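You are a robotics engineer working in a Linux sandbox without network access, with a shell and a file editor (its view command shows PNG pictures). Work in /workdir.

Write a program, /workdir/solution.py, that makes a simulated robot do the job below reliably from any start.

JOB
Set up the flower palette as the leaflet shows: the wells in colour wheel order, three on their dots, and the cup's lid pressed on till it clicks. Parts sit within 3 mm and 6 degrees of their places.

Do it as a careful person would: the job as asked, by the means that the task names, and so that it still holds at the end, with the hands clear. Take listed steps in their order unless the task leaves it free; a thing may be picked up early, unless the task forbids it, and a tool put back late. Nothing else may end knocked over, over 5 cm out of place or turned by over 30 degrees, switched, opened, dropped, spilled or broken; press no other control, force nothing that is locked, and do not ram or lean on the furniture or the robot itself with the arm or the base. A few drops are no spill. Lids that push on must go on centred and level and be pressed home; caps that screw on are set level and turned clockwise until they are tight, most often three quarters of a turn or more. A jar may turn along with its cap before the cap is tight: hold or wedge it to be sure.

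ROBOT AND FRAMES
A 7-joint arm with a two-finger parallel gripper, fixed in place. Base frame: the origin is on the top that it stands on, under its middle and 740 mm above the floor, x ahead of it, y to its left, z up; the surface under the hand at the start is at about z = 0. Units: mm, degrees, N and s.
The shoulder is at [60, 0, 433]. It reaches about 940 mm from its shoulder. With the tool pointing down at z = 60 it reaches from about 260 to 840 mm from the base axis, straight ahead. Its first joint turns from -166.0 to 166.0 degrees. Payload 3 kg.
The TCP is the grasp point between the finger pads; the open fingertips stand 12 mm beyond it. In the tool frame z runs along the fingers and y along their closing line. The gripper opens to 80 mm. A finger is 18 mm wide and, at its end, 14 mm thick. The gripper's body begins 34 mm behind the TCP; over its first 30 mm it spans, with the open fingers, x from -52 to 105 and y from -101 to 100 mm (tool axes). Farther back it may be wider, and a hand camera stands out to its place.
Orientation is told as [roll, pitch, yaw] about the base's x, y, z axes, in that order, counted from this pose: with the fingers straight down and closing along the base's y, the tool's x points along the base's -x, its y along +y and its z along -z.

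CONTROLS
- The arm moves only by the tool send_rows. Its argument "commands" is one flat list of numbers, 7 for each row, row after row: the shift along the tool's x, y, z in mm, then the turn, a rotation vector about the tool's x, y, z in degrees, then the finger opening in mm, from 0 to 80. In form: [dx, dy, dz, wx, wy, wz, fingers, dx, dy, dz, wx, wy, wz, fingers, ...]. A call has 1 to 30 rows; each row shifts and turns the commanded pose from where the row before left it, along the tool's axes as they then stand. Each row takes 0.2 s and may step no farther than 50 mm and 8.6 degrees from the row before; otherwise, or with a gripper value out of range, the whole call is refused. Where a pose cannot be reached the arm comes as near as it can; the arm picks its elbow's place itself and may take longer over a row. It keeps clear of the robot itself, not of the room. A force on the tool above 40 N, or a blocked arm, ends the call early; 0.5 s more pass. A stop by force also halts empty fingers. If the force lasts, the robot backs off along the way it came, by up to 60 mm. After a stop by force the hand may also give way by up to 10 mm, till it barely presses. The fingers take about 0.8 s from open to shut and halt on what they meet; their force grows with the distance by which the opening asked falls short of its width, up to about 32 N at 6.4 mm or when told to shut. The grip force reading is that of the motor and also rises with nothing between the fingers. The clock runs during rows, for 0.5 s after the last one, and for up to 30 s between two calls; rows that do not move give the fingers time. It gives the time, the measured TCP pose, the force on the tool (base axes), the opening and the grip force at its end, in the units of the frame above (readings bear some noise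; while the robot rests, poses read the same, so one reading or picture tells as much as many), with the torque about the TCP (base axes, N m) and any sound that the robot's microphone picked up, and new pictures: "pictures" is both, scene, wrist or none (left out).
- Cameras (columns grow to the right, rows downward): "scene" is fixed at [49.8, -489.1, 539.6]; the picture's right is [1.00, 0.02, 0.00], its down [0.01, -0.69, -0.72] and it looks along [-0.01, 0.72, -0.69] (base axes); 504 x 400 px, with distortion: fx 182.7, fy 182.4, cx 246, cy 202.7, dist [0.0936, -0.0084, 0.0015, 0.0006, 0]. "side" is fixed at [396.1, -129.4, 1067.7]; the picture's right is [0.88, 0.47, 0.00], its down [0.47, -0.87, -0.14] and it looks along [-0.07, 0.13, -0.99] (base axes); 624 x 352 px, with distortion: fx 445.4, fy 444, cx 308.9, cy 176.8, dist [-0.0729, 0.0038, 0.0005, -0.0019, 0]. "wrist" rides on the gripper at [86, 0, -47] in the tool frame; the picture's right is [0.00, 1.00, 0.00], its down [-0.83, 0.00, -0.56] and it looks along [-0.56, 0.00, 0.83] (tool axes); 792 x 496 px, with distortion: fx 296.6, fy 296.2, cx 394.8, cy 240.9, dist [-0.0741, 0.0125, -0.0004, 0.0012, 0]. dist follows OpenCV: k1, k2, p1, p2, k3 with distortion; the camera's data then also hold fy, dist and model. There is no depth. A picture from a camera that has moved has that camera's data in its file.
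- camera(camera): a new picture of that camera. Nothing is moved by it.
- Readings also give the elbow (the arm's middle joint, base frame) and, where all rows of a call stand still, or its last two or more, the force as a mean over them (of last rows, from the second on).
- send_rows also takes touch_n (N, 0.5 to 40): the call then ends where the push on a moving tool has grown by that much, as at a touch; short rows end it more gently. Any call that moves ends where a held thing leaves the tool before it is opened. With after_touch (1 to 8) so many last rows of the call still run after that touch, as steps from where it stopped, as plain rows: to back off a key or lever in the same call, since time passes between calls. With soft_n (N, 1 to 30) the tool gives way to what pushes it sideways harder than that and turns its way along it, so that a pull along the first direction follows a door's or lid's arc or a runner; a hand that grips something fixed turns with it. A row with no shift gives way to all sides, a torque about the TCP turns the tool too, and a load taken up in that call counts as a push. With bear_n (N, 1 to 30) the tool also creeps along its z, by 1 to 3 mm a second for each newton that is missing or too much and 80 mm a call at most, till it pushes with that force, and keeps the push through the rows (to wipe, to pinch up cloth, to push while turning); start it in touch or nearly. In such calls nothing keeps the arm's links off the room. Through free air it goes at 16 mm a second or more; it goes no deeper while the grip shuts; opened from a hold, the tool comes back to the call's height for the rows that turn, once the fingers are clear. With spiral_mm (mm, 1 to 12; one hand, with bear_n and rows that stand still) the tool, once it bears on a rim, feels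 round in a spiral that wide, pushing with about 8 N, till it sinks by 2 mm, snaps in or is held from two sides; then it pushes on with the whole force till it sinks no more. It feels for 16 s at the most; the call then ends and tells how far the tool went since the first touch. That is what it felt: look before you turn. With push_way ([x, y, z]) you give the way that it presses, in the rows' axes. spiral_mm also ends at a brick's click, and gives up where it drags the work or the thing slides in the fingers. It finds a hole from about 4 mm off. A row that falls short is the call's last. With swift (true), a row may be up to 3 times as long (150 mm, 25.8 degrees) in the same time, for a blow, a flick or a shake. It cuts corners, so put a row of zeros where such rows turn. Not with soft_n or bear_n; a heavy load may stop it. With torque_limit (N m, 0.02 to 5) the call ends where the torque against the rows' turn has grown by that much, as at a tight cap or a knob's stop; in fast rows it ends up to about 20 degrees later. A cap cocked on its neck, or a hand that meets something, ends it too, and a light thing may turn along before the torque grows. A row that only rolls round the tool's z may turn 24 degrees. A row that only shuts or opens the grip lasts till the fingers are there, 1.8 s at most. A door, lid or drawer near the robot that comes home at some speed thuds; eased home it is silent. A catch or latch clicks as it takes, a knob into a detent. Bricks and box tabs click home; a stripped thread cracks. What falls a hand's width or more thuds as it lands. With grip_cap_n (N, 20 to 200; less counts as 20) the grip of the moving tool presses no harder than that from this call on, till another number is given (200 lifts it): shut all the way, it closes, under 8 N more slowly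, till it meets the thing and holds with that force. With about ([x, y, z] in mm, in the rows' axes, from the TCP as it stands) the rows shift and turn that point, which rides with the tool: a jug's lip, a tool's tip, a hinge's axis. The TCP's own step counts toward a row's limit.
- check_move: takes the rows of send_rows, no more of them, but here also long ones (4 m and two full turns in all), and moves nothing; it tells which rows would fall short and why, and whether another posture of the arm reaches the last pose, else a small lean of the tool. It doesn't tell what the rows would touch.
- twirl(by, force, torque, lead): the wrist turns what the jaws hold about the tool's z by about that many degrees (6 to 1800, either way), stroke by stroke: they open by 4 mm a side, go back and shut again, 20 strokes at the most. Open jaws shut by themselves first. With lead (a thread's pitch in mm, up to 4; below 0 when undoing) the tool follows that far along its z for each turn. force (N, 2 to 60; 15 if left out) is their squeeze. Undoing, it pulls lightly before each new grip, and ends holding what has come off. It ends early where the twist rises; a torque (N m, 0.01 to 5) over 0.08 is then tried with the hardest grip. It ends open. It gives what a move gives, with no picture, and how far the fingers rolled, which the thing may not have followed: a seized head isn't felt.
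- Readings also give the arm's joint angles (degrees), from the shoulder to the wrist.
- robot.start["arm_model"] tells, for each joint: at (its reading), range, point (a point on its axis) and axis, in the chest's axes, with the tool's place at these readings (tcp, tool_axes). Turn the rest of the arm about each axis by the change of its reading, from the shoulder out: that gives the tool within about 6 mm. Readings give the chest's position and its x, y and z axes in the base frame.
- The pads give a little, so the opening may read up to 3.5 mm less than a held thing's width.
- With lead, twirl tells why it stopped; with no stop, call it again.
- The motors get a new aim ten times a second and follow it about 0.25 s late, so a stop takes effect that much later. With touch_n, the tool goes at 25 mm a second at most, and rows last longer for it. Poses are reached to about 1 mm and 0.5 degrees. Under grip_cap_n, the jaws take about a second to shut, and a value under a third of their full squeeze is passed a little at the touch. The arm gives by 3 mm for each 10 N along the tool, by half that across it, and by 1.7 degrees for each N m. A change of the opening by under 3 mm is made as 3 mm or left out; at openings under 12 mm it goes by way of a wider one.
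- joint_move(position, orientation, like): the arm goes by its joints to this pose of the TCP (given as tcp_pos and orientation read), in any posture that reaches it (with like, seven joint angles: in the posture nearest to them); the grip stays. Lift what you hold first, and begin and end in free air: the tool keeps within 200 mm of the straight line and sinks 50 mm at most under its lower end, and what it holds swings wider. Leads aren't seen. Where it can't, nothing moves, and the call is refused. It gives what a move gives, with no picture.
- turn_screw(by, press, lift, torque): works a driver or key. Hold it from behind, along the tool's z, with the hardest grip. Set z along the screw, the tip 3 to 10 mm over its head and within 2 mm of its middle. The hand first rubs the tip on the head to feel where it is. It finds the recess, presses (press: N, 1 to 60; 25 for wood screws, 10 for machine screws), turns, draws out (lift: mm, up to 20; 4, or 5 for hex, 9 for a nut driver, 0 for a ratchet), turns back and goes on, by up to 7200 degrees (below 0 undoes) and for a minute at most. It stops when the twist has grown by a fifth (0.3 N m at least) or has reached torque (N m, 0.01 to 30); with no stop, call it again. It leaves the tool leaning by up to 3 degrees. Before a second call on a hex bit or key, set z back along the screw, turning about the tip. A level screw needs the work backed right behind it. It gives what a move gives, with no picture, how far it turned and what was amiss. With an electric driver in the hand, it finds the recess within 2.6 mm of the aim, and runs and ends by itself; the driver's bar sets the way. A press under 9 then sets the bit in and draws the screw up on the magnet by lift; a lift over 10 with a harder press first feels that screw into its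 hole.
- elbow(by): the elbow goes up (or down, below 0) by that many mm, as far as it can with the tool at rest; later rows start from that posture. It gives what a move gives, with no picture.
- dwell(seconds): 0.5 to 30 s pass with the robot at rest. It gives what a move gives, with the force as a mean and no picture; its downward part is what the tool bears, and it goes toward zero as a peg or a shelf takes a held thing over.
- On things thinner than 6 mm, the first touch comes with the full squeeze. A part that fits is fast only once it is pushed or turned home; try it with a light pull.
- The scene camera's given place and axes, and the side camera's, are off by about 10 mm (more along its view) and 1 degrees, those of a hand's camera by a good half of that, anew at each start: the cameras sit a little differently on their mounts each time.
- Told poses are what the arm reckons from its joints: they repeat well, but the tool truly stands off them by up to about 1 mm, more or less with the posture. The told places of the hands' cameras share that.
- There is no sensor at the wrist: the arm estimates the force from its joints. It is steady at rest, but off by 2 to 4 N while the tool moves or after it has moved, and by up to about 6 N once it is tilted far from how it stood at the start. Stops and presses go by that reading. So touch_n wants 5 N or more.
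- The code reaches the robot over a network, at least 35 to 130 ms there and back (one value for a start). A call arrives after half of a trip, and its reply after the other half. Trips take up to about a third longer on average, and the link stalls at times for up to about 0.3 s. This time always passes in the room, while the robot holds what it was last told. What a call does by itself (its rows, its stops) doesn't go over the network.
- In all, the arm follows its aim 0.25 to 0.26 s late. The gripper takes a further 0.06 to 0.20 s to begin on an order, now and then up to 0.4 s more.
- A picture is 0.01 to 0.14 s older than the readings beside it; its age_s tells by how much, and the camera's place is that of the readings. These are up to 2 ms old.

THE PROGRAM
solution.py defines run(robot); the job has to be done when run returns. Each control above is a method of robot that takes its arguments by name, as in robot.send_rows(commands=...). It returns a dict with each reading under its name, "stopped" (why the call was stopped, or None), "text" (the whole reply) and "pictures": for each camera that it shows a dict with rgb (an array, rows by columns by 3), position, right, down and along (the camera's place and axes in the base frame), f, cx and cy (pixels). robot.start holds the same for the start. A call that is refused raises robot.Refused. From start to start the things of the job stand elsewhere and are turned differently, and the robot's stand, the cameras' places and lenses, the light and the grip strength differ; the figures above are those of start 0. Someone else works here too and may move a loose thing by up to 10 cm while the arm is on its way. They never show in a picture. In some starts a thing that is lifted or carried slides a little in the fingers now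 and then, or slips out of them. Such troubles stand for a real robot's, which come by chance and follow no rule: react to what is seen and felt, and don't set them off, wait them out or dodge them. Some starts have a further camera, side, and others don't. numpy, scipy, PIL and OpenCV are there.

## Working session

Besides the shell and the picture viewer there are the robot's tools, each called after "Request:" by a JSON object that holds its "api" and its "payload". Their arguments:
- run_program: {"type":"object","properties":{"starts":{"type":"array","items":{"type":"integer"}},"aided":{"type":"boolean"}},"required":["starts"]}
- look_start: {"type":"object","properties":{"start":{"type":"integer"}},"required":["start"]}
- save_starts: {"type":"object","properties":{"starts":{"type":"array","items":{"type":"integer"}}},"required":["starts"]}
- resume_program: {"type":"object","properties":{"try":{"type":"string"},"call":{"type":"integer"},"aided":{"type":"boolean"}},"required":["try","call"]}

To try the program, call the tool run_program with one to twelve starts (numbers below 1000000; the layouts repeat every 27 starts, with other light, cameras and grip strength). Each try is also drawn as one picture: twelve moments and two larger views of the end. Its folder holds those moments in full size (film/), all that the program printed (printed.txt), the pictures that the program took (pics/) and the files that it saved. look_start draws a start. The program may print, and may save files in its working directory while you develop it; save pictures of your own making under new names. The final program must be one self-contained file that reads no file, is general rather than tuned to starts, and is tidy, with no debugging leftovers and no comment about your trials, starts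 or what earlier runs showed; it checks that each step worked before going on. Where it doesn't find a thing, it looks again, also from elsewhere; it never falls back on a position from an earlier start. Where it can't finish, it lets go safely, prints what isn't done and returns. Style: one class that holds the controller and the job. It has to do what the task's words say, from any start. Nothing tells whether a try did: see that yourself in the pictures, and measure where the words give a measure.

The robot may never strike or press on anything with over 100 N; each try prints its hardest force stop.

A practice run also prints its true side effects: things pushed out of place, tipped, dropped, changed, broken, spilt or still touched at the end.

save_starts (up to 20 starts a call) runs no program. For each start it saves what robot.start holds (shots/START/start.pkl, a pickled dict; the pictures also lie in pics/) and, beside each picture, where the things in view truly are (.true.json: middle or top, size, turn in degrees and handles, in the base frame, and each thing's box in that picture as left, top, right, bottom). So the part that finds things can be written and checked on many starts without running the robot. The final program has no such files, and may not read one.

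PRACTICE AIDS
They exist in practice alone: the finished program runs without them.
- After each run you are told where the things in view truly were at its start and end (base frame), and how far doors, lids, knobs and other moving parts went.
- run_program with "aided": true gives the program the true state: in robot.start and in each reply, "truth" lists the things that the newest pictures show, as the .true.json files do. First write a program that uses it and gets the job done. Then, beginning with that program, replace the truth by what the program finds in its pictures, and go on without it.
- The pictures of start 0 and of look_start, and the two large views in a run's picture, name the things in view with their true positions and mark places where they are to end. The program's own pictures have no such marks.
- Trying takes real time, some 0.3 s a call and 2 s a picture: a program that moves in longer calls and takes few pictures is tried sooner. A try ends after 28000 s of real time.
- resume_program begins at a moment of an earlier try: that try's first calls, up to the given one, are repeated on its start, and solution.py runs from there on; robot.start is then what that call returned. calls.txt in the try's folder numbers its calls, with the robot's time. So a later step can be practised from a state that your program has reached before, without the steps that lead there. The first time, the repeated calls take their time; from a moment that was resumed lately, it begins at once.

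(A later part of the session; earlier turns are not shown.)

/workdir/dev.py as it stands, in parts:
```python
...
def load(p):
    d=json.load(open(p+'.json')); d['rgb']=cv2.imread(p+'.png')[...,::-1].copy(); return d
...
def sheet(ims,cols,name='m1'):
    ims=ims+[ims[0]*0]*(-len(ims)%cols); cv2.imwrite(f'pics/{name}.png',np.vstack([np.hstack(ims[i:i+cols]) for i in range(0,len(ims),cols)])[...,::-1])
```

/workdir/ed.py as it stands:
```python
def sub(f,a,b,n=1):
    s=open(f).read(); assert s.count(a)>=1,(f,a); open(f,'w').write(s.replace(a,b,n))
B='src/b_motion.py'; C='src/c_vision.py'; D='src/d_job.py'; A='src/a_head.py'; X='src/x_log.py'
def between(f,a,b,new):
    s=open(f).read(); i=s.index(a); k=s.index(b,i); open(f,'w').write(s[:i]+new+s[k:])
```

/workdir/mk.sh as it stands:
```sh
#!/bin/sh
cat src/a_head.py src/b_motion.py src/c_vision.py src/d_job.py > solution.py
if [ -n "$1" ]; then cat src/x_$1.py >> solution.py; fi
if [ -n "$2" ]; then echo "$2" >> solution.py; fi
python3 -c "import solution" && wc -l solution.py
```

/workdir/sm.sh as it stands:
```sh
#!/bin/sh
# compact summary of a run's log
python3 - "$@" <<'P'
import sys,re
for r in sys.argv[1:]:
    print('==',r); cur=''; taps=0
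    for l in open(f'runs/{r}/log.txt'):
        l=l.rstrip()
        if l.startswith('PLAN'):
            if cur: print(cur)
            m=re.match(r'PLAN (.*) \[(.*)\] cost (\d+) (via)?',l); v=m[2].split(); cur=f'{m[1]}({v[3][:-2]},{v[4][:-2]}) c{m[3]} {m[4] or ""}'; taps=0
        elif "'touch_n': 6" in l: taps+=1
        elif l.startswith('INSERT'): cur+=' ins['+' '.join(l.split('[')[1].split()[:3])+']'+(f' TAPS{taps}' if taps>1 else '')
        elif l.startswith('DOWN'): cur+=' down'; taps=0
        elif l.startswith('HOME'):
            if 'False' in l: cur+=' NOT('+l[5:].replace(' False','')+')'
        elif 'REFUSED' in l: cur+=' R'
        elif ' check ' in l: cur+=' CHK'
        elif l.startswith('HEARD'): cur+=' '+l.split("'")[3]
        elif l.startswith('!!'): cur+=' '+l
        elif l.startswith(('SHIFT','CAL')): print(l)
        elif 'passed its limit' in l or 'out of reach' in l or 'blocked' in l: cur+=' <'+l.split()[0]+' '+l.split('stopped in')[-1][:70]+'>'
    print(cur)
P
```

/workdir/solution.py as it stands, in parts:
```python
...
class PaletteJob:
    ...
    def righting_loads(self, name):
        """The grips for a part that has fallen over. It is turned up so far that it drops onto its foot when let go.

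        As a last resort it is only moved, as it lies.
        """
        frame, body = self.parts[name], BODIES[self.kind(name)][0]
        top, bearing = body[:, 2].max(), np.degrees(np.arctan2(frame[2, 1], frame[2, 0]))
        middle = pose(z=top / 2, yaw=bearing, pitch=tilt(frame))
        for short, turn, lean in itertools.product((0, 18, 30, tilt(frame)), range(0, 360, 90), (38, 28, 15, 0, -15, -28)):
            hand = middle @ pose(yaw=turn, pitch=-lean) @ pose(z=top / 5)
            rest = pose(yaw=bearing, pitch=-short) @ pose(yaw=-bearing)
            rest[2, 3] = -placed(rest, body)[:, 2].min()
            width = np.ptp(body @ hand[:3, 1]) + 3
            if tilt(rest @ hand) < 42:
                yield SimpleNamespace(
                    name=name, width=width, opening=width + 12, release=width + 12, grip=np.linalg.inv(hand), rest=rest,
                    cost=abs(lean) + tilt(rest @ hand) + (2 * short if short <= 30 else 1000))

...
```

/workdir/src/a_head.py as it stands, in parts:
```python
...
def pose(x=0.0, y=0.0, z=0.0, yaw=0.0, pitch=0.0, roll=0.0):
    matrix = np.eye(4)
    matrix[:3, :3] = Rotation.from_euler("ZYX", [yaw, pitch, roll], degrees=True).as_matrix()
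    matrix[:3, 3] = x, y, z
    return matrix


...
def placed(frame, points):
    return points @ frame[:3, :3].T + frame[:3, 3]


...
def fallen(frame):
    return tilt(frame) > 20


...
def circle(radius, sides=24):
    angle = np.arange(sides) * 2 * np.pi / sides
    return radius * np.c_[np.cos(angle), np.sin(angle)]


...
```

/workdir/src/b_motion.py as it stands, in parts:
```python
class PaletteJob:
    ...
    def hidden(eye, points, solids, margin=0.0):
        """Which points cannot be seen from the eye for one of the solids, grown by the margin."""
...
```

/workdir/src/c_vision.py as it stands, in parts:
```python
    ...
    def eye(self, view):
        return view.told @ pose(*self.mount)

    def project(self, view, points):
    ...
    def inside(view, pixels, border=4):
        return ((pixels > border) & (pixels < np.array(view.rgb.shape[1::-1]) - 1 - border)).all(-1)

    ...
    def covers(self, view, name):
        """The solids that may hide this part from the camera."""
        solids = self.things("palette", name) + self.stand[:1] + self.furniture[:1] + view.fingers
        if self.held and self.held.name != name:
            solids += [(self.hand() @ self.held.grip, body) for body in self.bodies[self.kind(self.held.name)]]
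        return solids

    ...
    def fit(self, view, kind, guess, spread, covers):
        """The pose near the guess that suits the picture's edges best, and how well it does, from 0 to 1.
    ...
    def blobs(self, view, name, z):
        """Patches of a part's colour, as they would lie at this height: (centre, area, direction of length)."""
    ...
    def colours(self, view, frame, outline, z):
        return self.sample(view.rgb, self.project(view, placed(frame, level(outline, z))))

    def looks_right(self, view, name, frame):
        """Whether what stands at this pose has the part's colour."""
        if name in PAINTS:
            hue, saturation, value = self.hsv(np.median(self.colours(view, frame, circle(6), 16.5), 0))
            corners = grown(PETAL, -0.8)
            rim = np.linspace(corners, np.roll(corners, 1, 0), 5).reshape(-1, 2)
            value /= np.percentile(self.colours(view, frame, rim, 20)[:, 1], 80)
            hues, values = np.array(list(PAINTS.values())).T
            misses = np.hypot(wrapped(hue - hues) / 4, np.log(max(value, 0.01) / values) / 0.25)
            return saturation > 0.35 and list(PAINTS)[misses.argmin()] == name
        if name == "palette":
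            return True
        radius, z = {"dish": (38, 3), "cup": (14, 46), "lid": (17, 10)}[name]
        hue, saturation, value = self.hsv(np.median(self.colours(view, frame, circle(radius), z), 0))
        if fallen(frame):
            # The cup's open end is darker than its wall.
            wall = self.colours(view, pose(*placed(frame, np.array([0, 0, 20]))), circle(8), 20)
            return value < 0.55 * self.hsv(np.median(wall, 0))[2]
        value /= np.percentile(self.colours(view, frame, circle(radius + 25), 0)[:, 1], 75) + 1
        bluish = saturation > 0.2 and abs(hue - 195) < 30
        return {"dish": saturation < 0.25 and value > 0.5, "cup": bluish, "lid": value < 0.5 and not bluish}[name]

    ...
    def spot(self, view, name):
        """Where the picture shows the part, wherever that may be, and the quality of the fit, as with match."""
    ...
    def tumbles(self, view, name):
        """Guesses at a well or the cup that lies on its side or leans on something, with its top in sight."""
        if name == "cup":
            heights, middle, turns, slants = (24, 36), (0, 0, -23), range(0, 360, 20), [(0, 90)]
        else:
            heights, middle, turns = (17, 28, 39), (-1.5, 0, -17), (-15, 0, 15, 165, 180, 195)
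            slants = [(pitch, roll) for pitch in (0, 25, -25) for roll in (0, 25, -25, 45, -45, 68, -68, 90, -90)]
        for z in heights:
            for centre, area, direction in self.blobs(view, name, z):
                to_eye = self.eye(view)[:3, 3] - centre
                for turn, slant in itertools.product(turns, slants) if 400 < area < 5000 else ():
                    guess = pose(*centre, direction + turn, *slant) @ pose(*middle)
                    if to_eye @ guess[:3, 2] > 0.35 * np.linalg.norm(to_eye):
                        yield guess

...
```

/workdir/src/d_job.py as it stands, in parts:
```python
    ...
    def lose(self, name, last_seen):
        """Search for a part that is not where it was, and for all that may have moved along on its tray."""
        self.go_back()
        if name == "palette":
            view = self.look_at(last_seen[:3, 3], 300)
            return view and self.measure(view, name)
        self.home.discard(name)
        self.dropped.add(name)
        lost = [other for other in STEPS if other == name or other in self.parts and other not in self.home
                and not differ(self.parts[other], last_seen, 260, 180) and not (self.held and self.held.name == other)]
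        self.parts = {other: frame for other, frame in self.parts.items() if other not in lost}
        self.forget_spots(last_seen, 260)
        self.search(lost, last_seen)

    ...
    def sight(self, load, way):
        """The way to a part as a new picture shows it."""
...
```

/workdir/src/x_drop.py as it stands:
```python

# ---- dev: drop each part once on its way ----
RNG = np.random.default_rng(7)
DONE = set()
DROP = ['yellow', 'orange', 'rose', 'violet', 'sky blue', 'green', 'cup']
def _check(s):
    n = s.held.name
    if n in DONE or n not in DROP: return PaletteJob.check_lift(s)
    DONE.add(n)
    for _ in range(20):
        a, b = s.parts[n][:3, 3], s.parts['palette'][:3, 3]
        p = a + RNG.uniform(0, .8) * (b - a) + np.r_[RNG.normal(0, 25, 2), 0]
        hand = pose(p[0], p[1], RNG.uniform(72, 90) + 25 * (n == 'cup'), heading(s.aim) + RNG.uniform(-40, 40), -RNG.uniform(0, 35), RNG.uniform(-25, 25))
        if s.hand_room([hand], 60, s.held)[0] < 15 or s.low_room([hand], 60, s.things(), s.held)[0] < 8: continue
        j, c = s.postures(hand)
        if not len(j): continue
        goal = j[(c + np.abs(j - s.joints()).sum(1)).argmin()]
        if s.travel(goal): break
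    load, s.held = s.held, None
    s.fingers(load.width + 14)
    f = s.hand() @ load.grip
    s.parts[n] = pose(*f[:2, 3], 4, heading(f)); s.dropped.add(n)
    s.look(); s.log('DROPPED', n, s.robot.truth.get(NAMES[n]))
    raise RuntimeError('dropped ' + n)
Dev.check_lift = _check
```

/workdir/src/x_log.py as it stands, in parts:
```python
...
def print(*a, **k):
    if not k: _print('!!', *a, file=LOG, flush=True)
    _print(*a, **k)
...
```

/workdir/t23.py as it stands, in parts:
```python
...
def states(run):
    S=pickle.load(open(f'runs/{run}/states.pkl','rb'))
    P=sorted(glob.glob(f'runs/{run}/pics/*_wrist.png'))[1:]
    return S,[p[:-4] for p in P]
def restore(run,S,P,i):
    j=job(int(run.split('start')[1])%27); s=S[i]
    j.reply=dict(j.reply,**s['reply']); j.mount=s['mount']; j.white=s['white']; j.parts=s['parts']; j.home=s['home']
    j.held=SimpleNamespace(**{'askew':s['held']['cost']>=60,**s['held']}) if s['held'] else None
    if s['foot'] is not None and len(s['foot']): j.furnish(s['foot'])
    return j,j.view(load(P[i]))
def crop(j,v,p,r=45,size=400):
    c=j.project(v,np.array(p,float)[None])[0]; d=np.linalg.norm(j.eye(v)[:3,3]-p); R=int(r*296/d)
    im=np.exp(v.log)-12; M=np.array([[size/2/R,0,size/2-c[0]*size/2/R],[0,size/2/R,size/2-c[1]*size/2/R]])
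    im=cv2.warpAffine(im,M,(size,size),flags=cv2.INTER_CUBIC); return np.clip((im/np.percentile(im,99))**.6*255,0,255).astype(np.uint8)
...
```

Request:
{"api": "resume_program", "payload": {"try": "031_start114", "call": 113, "aided": true}}

```text
start 114: the program ran to its end; ended at 261 s after 66 calls; force stops 0; side effects: none; picture: runs/032_start114/film.png
truly, at the start (base frame, mm): palette base middle [388.0, -14.0, 10.0], turned -134.0 degrees; yellow well middle [605.0, 180.0, 14.0], turned -147.0 degrees; amber well middle [117.0, -167.0, 14.0], turned -133.0 degrees; orange well middle [488.0, 328.0, 10.0], turned -64.0 degrees; red well middle [613.0, 67.0, 14.0], turned -136.0 degrees; rose well middle [657.0, 233.0, 14.0], turned -124.0 degrees; plum well middle [718.0, 172.0, 14.0], turned -137.0 degrees; violet well middle [67.0, -222.0, 14.0], turned -123.0 degrees; ultramarine well middle [596.0, 293.0, 14.0], turned -138.0 degrees; sky blue well middle [552.0, 128.0, 14.0], turned -126.0 degrees; teal well middle [167.0, -113.0, 14.0], turned -137.0 degrees; green well middle [491.0, 189.0, 14.0], turned -127.0 degrees; lime well middle [665.0, 120.0, 14.0], turned -140.0 degrees; round mixing dish middle [248.0, -218.0, 17.0], turned 47.0 degrees; dipper cup middle [139.0, -277.0, 27.0], turned 47.0 degrees; dipper lid middle [200.0, -334.0, 17.0], turned 47.0 degrees
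truly, at the end (base frame, mm): palette base middle [388.0, -14.0, 10.0], turned -134.0 degrees; yellow well middle [454.0, -79.0, 24.0], turned -135.0 degrees; amber well middle [413.0, -104.0, 24.0], turned -164.0 degrees; orange well middle [364.0, -104.0, 24.0], turned 166.0 degrees; red well middle [613.0, 67.0, 14.0], turned -136.0 degrees; rose well middle [657.0, 233.0, 14.0], turned -124.0 degrees; plum well middle [718.0, 172.0, 14.0], turned -137.0 degrees; violet well middle [67.0, -222.0, 14.0], turned -123.0 degrees; ultramarine well middle [596.0, 293.0, 14.0], turned -138.0 degrees; sky blue well middle [552.0, 128.0, 14.0], turned -126.0 degrees; teal well middle [167.0, -113.0, 14.0], turned -137.0 degrees; green well middle [491.0, 189.0, 14.0], turned -127.0 degrees; lime well middle [665.0, 119.0, 14.0], turned -140.0 degrees; round mixing dish middle [388.0, -14.0, 27.0], turned 93.0 degrees; dipper cup middle [139.0, -277.0, 27.0], turned 47.0 degrees; dipper lid middle [200.0, -334.0, 17.0], turned 47.0 degrees
Not in place: red well, rose well, plum well, violet well, ultramarine well, sky blue well, teal well, green well, lime well, cup, lid.
t 260.9 calls 66
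```

```bash
cd /workdir && grep -v "  match" runs/032_start114/log.txt | sed -n 1,34p | cut -c1-175; python3 res.py 029_start37 394 cup && python3 -c "import solution" && echo ok
```

```text
FOOT [183.5 -0.2 0.9 0.4 -0.0 -0.2] [1.03 1.00 0.96]
  1 s t159.5 [496.7 81.0 78.1] F [0 1 -2] w60.5 q [9 32 1 143 -2 5 46] {'pictures': 'wrist'}  
  2 j t161.4 [598.1 201.9 207.3] F [-0 0 -1] w60.5 q [14 28 6 114 1 48 19]   
  3 s t162.2 [598.2 201.7 207.2] F [-1 0 -0] w60.5 q [14 28 6 114 1 48 19] {'pictures': 'wrist'}  
  4 j t165.1 [225.7 -260.7 197.0] F [0 1 1] w60.5 q [-25 3 -29 155 -10 48 -11]   
  5 s t166.7 [224.8 -261.0 196.8] F [-0 1 1] w60.5 q [-25 3 -29 155 -10 48 -11] {'pictures': 'wrist'}  
  6 j t169.3 [459.5 57.1 206.3] F [-0 0 -1] w60.5 q [5 6 2 149 4 34 14]   
  7 s t170.9 [459.0 58.3 206.2] F [-0 0 -0] w60.5 q [5 6 2 149 5 34 14] {'pictures': 'wrist'}  
  8 j t172.9 [357.3 -125.1 197.3] F [2 1 1] w60.5 q [-25 4 -1 153 11 49 10]   
  9 s t173.7 [358.1 -125.0 197.2] F [1 2 0] w60.5 q [-25 4 -1 152 11 49 10] {'pictures': 'wrist'}  
    spot orange [498.7 102.3 15.4 -35.5 -23.2 90.7] q0.62
PLAN orange [1.4 3.3 11.8 66.8 62.6 -0.0] cost 416 via 0.6s
  10 s t179.8 [358.1 -125.0 197.2] F [1 2 0] w68.5 q [-25 4 -1 152 11 49 10]   
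  11 j t183.2 [491.9 92.6 71.9] F [1 0 -1] w68.5 q [12 33 1 135 119 20 21]   
  13 s t184.1 [491.9 92.6 72.0] F [1 0 -1] w68.5 q [12 33 1 135 119 20 21] {'pictures': 'wrist'}  
  14 s t186.0 [491.1 91.9 45.4] F [-1 1 0] w68.5 q [14 38 -0 132 125 19 18] {'touch_n': 10}  
  15 s t186.9 [491.0 91.7 45.5] F [-1 1 0] w68.5 q [14 38 -0 132 125 19 18] {'pictures': 'wrist'}  
  16 s t187.7 [491.0 92.0 45.5] F [-1 1 -1] w68.5 q [15 38 -1 132 126 18 18]   
  17 s t189.8 [490.9 92.3 20.9] F [-0 2 -1] w68.5 q [16 42 -2 129 128 20 15] {'touch_n': 7}  
  18 s t191.3 [490.7 92.2 21.1] F [0 2 -1] w52.6 q [16 42 -2 129 128 20 15]   
  19 s t193.2 [490.3 91.9 73.3] F [1 2 -2] w52.6 q [14 33 1 134 122 16 22]   
  20 j t194.4 [490.8 91.7 73.7] F [-1 2 -2] w52.6 q [14 33 0 135 118 17 25]   
  21 j t196.0 [445.6 -57.9 75.1] F [0 -1 -2] w52.6 q [19 32 -16 143 85 13 49]   
  22 j t197.4 [356.4 -164.2 76.5] F [1 1 -3] w52.5 q [21 36 -26 152 62 5 64]   
  23 j t198.5 [247.8 -219.8 77.9] F [1 -1 -1] w52.5 q [26 46 -31 162 49 -4 79]   
  24 j t199.3 [247.3 -219.7 77.6] F [1 0 -0] w52.5 q [25 46 -31 162 49 -4 79]   
  26 s t201.3 [247.2 -219.7 49.6] F [1 -0 -1] w52.5 q [18 51 -25 158 49 -8 80] {'touch_n': 10}  
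  27 s t202.5 [247.3 -219.8 40.8] F [-0 -0 -0] w51.1 q [17 52 -23 157 48 -10 80] {'touch_n': 9}  
  28 s t206.0 [248.1 -220.1 23.9] F [-1 -0 0] w51.0 q [14 55 -21 155 48 -11 80] {'touch_n': 6} stopped in row 14: touch 
  29 s t207.0 [248.1 -220.0 23.8] F [-0 0 0] w68.0 q [14 55 -21 155 48 -11 80]   
  30 s t208.8 [247.4 -218.9 77.2] F [1 -1 -1] w68.0 q [25 46 -31 162 50 -4 78]   
  31 s t209.7 [247.3 -219.0 77.2] F [2 -1 -2] w68.0 q [26 46 -31 162 50 -4 78] {'pictures': 'wrist'}  
DOWN orange [247.6 -222.4 3.9 -15.5 0.5 -0.6]
PLAN orange [9.0 -0.0 19.5 180.0 0.0 0.0] cost 180  0.4s
1422 solution.py
390 ['amber', 'dish', 'green', 'lime', 'orange', 'plum', 'red', 'rose', 'sky blue', 'teal', 'ultramarine', 'violet', 'yellow'] 13
ok
```

Request:
{"api": "resume_program", "payload": {"try": "029_start37", "call": 394, "aided": true}}

```text
start 37: the program ran to its end; ended at 936 s after 152 calls; force stops 0; side effects: none; picture: runs/033_start37/film.png
truly, at the start (base frame, mm): palette base middle [291.0, 159.0, 10.0], turned -91.0 degrees; yellow well middle [296.0, 457.0, 14.0], turned -105.0 degrees; amber well middle [191.0, -123.0, 14.0], turned -91.0 degrees; orange well middle [95.0, 434.0, 10.0], turned 146.0 degrees; red well middle [378.0, 378.0, 14.0], turned -94.0 degrees; rose well middle [301.0, 530.0, 14.0], turned -82.0 degrees; plum well middle [386.0, 525.0, 14.0], turned -95.0 degrees; violet well middle [190.0, -197.0, 14.0], turned -81.0 degrees; ultramarine well middle [215.0, 535.0, 14.0], turned -96.0 degrees; sky blue well middle [292.0, 383.0, 14.0], turned -84.0 degrees; teal well middle [193.0, -49.0, 14.0], turned -95.0 degrees; green well middle [211.0, 442.0, 14.0], turned -168.0 degrees; lime well middle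 [382.0, 452.0, 14.0], turned -98.0 degrees; round mixing dish middle [324.0, -74.0, 17.0], turned 89.0 degrees; dipper cup middle [281.0, -191.0, 27.0], turned 89.0 degrees; dipper lid middle [364.0, -193.0, 17.0], turned 89.0 degrees
truly, at the end (base frame, mm): palette base middle [305.0, 160.0, 10.0], turned -91.0 degrees; yellow well middle [400.0, 157.0, 24.0], turned -91.0 degrees; amber well middle [385.0, 111.0, 24.0], turned -121.0 degrees; orange well middle [351.0, 76.0, 24.0], turned -151.0 degrees; red well middle [303.0, 65.0, 24.0], turned 179.0 degrees; rose well middle [256.0, 79.0, 24.0], turned 148.0 degrees; plum well middle [222.0, 114.0, 24.0], turned 119.0 degrees; violet well middle [211.0, 162.0, 24.0], turned 89.0 degrees; ultramarine well middle [224.0, 209.0, 24.0], turned 58.0 degrees; sky blue well middle [260.0, 241.0, 24.0], turned 29.0 degrees; teal well middle [308.0, 253.0, 24.0], turned -1.0 degrees; green well middle [354.0, 240.0, 24.0], turned -31.0 degrees; lime well middle [388.0, 205.0, 24.0], turned -61.0 degrees; round mixing dish middle [304.0, 160.0, 27.0], turned 118.0 degrees; dipper cup middle [174.0, -139.0, 26.0], turned -39.0 degrees; dipper lid middle [364.0, -193.0, 17.0], turned 89.0 degrees
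Not in place: cup, lid.
t 935.5 calls 152
```

```bash
cd /workdir && grep -c "" runs/033_start37/log.txt; grep -v "^  [0-9]" runs/033_start37/log.txt | head; cat > t46.py <<'E'
exec(open('t23.py').read().split("if __name__")[0])
def six(T): return np.round(np.r_[T[:3,3],Rotation.from_matrix(T[:3,:3]).as_euler('ZYX',degrees=True)]).astype(int)
run='033_start37'; S=pickle.load(open(f'runs/{run}/states.pkl','rb')); P=[p[:-4] for p in sorted(glob.glob(f'runs/{run}/pics/*_wrist.png'))][-len(S):]
p=np.array([174,-139,26.]); ims=[]
for i,s in enumerate(S[:20]):
    j,v=restore(run,S,P,i); px=j.project(v,p[None]); e=j.eye(v)[:3,3]-p
    vis=j.inside(v,px,10)[0] and not j.hidden(j.eye(v)[:3,3],p[None],j.stand[:1])[0]
    print(s['n'],vis,np.round(e),'cos %.2f'%(e@(-.63,-.78,0)/np.linalg.norm(e)))
    if vis: ims.append(crop(j,v,p,60,200))
sheet(ims,6)
E
python3 t46.py 2>/dev/null
```

```text
155
FOOT [162.7 0.7 0.9 2.0 -0.3 0.0] [1.01 1.01 0.98]
36 joint_move REFUSED [-79 259 201] [21 33 92 160 125 -12 -8] it found no way there; nothing moved
88 joint_move REFUSED [-79 259 201] [21 33 92 160 125 -12 -8] it found no way there; nothing moved
136 joint_move REFUSED [-79 259 201] [21 33 92 160 125 -12 -8] it found no way there; nothing moved
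!! Not in place: cup, lid.
!! t 935.5 calls 152
1 True [ 52. -16. 156.] cos -0.12
6 False [ 97. 534. 243.] cos -0.80
11 True [124.   2. 254.] cos -0.28
13 False [130. 401. 254.] cos -0.80
15 False [126. 201. 254.] cos -0.68
17 False [144. 800. 254.] cos -0.84
19 False [-151.  568.  244.] cos -0.55
23 True [-94.   6. 255.] cos 0.20
25 False [-91. 403. 255.] cos -0.53
27 False [-78. 806. 255.] cos -0.68
29 False [-304.  611.  257.] cos -0.39
35 True [-387.  -22.  245.] cos 0.57
39 False [-308.  412.  257.] cos -0.22
41 False [-297.  810.  257.] cos -0.49
50 True [-397. -195.  245.] cos 0.80
58 False [213. 596. 242.] cos -0.88
63 True [125.   2. 254.] cos -0.28
65 False [130. 400. 254.] cos -0.80
67 False [126. 202. 254.] cos -0.68
69 False [143. 800. 254.] cos -0.84
```

```bash
cd /workdir && python3 - <<'E'
from ed import *
between(C,'''        if fallen(frame):
            # The cup's''','''        value /= np.percentile(self.colours(view, frame, circle(radius + 25)''','')
sub(C,'''        if name == "palette":
            return True
''','''        if name == "palette":
            return True
        if fallen(frame):
            # The cup's open end is far darker than its wall, its closed end is not.
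            mouth = placed(np.linalg.inv(frame), self.eye(view)[:3, 3])[2] > 23
            end = np.median(self.colours(view, frame, circle(12), 46 * mouth))
            wall = np.median(self.colours(view, pose(*placed(frame, np.array([0, 0, 23]))), circle(8), 20))
            return end < 0.5 * wall if mouth else end > 0.65 * wall
''')
sub(C,'''                    if to_eye @ guess[:3, 2] > 0.35 * np.linalg.norm(to_eye):
''','''                    facing = to_eye @ guess[:3, 2] / np.linalg.norm(to_eye)
                    if (abs(facing) if name == "cup" else facing) > 0.3:
''')
sub(C,"leans on something, with its top in sight.","leans on something, with a telling face in sight.")
E
cat > t46.py <<'E'
exec(open('t23.py').read().split("if __name__")[0])
def six(T): return np.round(np.r_[T[:3,3],Rotation.from_matrix(T[:3,:3]).as_euler('ZYX',degrees=True)]).astype(int)
p=np.array([174,-139,26.]); ims=[]
for run,lo,hi in (('029_start37',394,460),('033_start37',0,60)):
  S=pickle.load(open(f'runs/{run}/states.pkl','rb')); P=[p[:-4] for p in sorted(glob.glob(f'runs/{run}/pics/*_wrist.png'))][-len(S):]
  for i,s in enumerate(S):
    if not lo<s['n']<hi: continue
    j,v=restore(run,S,P,i); px=j.project(v,p[None]); e=j.eye(v)[:3,3]-p; j.parts.pop('cup',None); j.dropped={'cup'}
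    vis=j.inside(v,px,10)[0] and not j.hidden(j.eye(v)[:3,3],p[None],j.stand[:1])[0]
    f,q=j.spot(v,'cup')
    T=pose(*p,-39,0,90)@pose(z=-23); T,qt=j.fit(v,'cup',T,np.array([2,2,2,0,2,2.]),j.covers(v,'cup'))
    mouth=e@T[:3,2]>0; end=np.median(j.colours(v,T,circle(12),46*mouth)); wall=np.median(j.colours(v,pose(*p),circle(8),20))
    if vis or q:
        print(s['n'],np.round(e),'cos %.2f'%(e@(-.63,-.78,0)/np.linalg.norm(e)),'qt %.2f ratio %.2f'%(qt,end/wall),[(np.round(c-p)[:2],int(a)) for c,a,d in j.blobs(v,'cup',24) if np.linalg.norm(c-p)<50],'q %.2f'%q,q and six(f))
        ims.append(crop(j,v,p,60,200))
sheet(ims,7)
E
python3 t46.py 2>/dev/null
```

```text
398 [ 52. -16. 155.] cos -0.12 qt 0.65 ratio 0.91 [] q 0.00 0.0
400 [108. -48. 254.] cos -0.11 qt 0.68 ratio 0.91 [(array([-5.,  1.]), 2187)] q 0.00 0.0
402 [199. -50. 254.] cos -0.26 qt 0.61 ratio 0.93 [(array([-8., -0.]), 2391)] q 0.61 [ 186 -120   24  -38    0   90]
404 [106.  42. 254.] cos -0.36 qt 0.56 ratio 0.83 [(array([-8., -4.]), 2187)] q 0.60 [ 184 -121   21  -39    0   92]
406 [ 18. -50. 254.] cos 0.11 qt 0.65 ratio 0.78 [(array([-2.,  3.]), 1994)] q 0.00 0.0
408 [ 110. -140.  254.] cos 0.13 qt 0.73 ratio 0.64 [] q 0.00 0.0
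417 [124.   2. 254.] cos -0.28 qt 0.64 ratio 0.90 [(array([-8., -2.]), 2205)] q 0.64 [ 187 -120   24  -39    0   89]
431 [  90. -273.  242.] cos 0.41 qt 0.55 ratio 0.24 [(array([-5.,  1.]), 2627)] q 0.56 [ 186 -117   25  -39    0   91]
449 [-384.  -27.  246.] cos 0.58 qt 0.00 ratio 0.34 [] q 0.00 0.0
1 [ 52. -16. 156.] cos -0.12 qt 0.64 ratio 0.90 [] q 0.00 0.0
11 [124.   2. 254.] cos -0.28 qt 0.61 ratio 0.91 [(array([-8., -2.]), 2201)] q 0.60 [ 186 -120   24  -38    0   90]
23 [-94.   6. 255.] cos 0.20 qt 0.71 ratio 0.67 [(array([ 0., -1.]), 1871)] q 0.00 0.0
35 [-387.  -22.  245.] cos 0.57 qt 0.00 ratio 0.41 [(array([41.,  5.]), 236), (array([-7., 12.]), 140)] q 0.00 0.0
50 [-397. -195.  245.] cos 0.80 qt 0.00 ratio 0.31 [(array([14.,  2.]), 2709)] q 0.00 0.0
```

View /workdir/pics/m1.png

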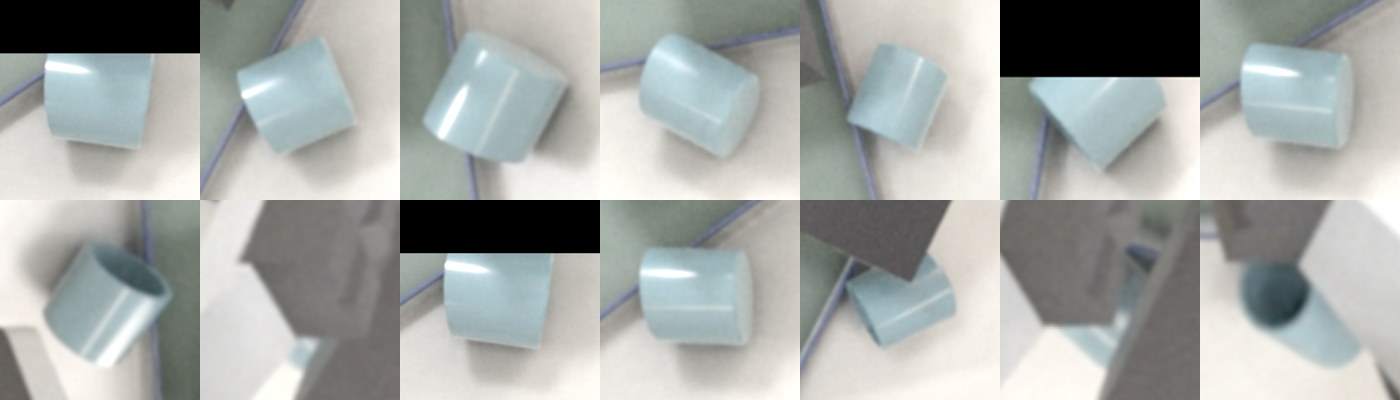

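```bash
cd /workdir && python3 - <<'E'
from ed import *
sub(C,"end > 0.65 * wall","end > 0.75 * wall")
E
python3 res.py 029_start37 394 && python3 -c "import solution" && echo ok
```

```text
1425 solution.py
390 ['amber', 'dish', 'green', 'lime', 'orange', 'plum', 'red', 'rose', 'sky blue', 'teal', 'ultramarine', 'violet', 'yellow'] 13
ok
```

Request:
{"api": "resume_program", "payload": {"try": "029_start37", "call": 394, "aided": true}}

```text
start 37: the program ran to its end; ended at 670 s after 79 calls; force stops 0; side effects: none; picture: runs/034_start37/film.png
truly, at the start (base frame, mm): palette base middle [291.0, 159.0, 10.0], turned -91.0 degrees; yellow well middle [296.0, 457.0, 14.0], turned -105.0 degrees; amber well middle [191.0, -123.0, 14.0], turned -91.0 degrees; orange well middle [95.0, 434.0, 10.0], turned 146.0 degrees; red well middle [378.0, 378.0, 14.0], turned -94.0 degrees; rose well middle [301.0, 530.0, 14.0], turned -82.0 degrees; plum well middle [386.0, 525.0, 14.0], turned -95.0 degrees; violet well middle [190.0, -197.0, 14.0], turned -81.0 degrees; ultramarine well middle [215.0, 535.0, 14.0], turned -96.0 degrees; sky blue well middle [292.0, 383.0, 14.0], turned -84.0 degrees; teal well middle [193.0, -49.0, 14.0], turned -95.0 degrees; green well middle [211.0, 442.0, 14.0], turned -168.0 degrees; lime well middle [382.0, 452.0, 14.0], turned -98.0 degrees; round mixing dish middle [324.0, -74.0, 17.0], turned 89.0 degrees; dipper cup middle [281.0, -191.0, 27.0], turned 89.0 degrees; dipper lid middle [364.0, -193.0, 17.0], turned 89.0 degrees
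truly, at the end (base frame, mm): palette base middle [305.0, 160.0, 10.0], turned -91.0 degrees; yellow well middle [400.0, 157.0, 24.0], turned -91.0 degrees; amber well middle [385.0, 111.0, 24.0], turned -121.0 degrees; orange well middle [351.0, 76.0, 24.0], turned -151.0 degrees; red well middle [303.0, 65.0, 24.0], turned 179.0 degrees; rose well middle [256.0, 79.0, 24.0], turned 148.0 degrees; plum well middle [222.0, 114.0, 24.0], turned 119.0 degrees; violet well middle [211.0, 162.0, 24.0], turned 89.0 degrees; ultramarine well middle [224.0, 209.0, 24.0], turned 58.0 degrees; sky blue well middle [260.0, 241.0, 24.0], turned 29.0 degrees; teal well middle [308.0, 253.0, 24.0], turned -1.0 degrees; green well middle [354.0, 240.0, 24.0], turned -31.0 degrees; lime well middle [388.0, 205.0, 24.0], turned -61.0 degrees; round mixing dish middle [304.0, 160.0, 27.0], turned 118.0 degrees; dipper cup middle [305.0, 160.0, 41.0], turned 106.0 degrees; dipper lid middle [305.0, 160.0, 70.0], turned -180.0 degrees
A step didn't work: the cup was not where it had been.
The palette is set up.
t 670.0 calls 79
```

```bash
cd /workdir && ./sm.sh 034_start37; ./mk.sh log && cat src/x_drop.py >> solution.py && python3 -c "import solution" && echo ok
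```

```text
== 034_start37
cup(0,-20) c91  !! A step didn't work: the cup was not where it had been.
cup(142,-0) c1271 via down
cup(0,-20) c104  ins[-1.0 0.6 0.2]
lid(0,0) c186  ins[-0.8 0.1 0.2] snap !! The palette is set up. !! t 670.0 calls 79
1425 solution.py
ok
```

```bash
cd /workdir && awk '/c1271|cost 1271/{f=1} f' runs/034_start37/log.txt | head -34 | cut -c1-165
```

```text
PLAN cup [5.7 7.2 23.1 142.0 -0.3 89.6] cost 1271 via 0.8s
  10 s t570.1 [365.5 -245.6 198.1] F [1 0 -0] w62.6 q [-35 10 -10 144 30 48 25]   
  11 j t571.7 [175.2 -140.7 91.8] F [-0 -1 -2] w62.6 q [-35 21 -10 164 -0 33 -6]   
  13 s t572.6 [175.4 -140.9 91.7] F [-0 -1 -2] w62.6 q [-35 21 -10 164 -0 33 -6] {'pictures': 'wrist'}  
    match cup q0.65 d [2.3 0.2 -0.6 0.0 0.0 -1.0] tilt 90 err [13.8 18.3 28.9 -0.0]
  14 s t574.5 [177.6 -141.7 64.0] F [-2 -1 -1] w62.6 q [-35 28 -8 161 1 29 -5] {'touch_n': 10}  
  15 s t575.3 [177.6 -141.7 64.2] F [-2 -1 -1] w62.6 q [-35 28 -8 161 1 28 -5] {'pictures': 'wrist'}  
    match cup q0.61 d [0.3 0.1 0.1 -0.0 -0.4 -0.4] tilt 90 err [14.0 18.1 29.0 -0.0]
  16 s t576.1 [177.7 -141.7 65.3] F [-2 0 -0] w62.6 q [-35 28 -8 162 1 28 -4]   
  17 s t578.6 [177.6 -142.4 31.9] F [1 -1 -2] w62.6 q [-36 36 -7 158 2 24 -5] {'touch_n': 7}  
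  18 s t580.3 [177.7 -142.1 31.1] F [1 -4 -1] w29.8 q [-36 36 -7 158 2 24 -5]   
  19 s t582.2 [177.5 -141.8 92.5] F [-1 -1 -2] w29.4 q [-34 21 -10 164 -0 33 -4]   
  20 j t585.1 [271.4 -87.7 182.8] F [-2 -0 -4] w29.4 q [17 3 -36 161 -4 54 -5]   
  21 j t586.9 [372.5 27.6 182.9] F [-0 -2 -0] w29.4 q [12 12 -4 146 -6 60 -5]   
  22 j t588.6 [395.8 216.0 183.0] F [-1 0 -2] w29.4 q [44 22 -8 129 -4 66 -8]   
  23 j t590.3 [319.0 455.8 93.6] F [1 -1 -1] w29.4 q [64 48 -1 97 -7 71 -7]   
  25 s t592.2 [319.2 455.8 65.7] F [-0 -0 -0] w29.4 q [64 52 -1 95 -7 70 -7] {'touch_n': 10}  
  26 s t593.8 [319.2 455.6 48.9] F [-2 0 -3] w29.4 q [64 54 -1 94 -8 69 -7] {'touch_n': 9}  
  27 s t596.8 [319.4 456.3 34.5] F [-2 1 -1] w29.4 q [64 56 -1 92 -8 68 -6] {'touch_n': 6} stopped in row 12: touch 
  28 s t598.1 [319.5 456.3 34.4] F [-0 0 0] w61.4 q [64 56 -1 92 -8 68 -6]   
  29 s t599.9 [319.9 455.6 93.5] F [-1 2 -1] w61.4 q [63 48 -1 97 -8 72 -7]   
  30 s t600.7 [319.8 455.8 93.6] F [-0 2 -1] w61.4 q [64 48 -1 97 -8 72 -7] {'pictures': 'wrist'}  
    match cup q0.00 d [2.6 1.5 -2.0 0.0 0.1 0.1] tilt 0 err [-15.7 5.9 -0.4 -0.0]
    spot cup [311.8 454.2 3.8 -0.0 0.0 -0.0] q0.71
DOWN cup [311.8 454.2 3.8 -0.0 0.0 -0.0]
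PLAN cup [-2.1 0.0 42.4 0.0 -20.0 0.0] cost 104  0.7s
  31 s t603.2 [319.8 455.8 93.6] F [-0 2 -1] w61.4 q [64 48 -1 97 -8 72 -7]   
  32 j t604.6 [312.7 456.2 107.2] F [-1 0 -1] w61.4 q [60 38 1 115 -0 48 1]   
  34 s t605.5 [312.8 456.2 107.1] F [-2 1 -0] w61.4 q [60 38 1 115 -0 48 1] {'pictures': 'wrist'}  
    match cup q0.63 d [0.8 -0.3 0.1 -0.0 -0.4 0.0] tilt 0 err [0.1 -0.3 -0.1 0.0]
  35 s t607.4 [312.0 455.7 79.2] F [2 -1 -2] w61.4 q [60 41 1 113 -0 45 1] {'touch_n': 10}  
  36 s t608.2 [312.0 455.7 79.4] F [2 -2 -2] w61.4 q [60 41 1 113 -0 45 1] {'pictures': 'wrist'}  
    match cup q0.66 d [-0.1 0.1 0.0 0.0 -0.4 -0.0] tilt 0 err [0.2 -0.2 -0.1 0.0]
  37 s t609.0 [312.0 455.7 79.4] F [2 -1 -1] w61.4 q [60 41 1 113 -0 45 1]   
```

```bash
cd /workdir && python3 - <<'E'
from ed import *
sub(D,"@ pose(z=top / 5)","@ pose(z=top / (2.8 if turn % 180 else 5))")
E
./mk.sh log && cat src/x_drop.py >> solution.py && python3 -c "import solution" && echo ok
```

```text
1425 solution.py
ok
```

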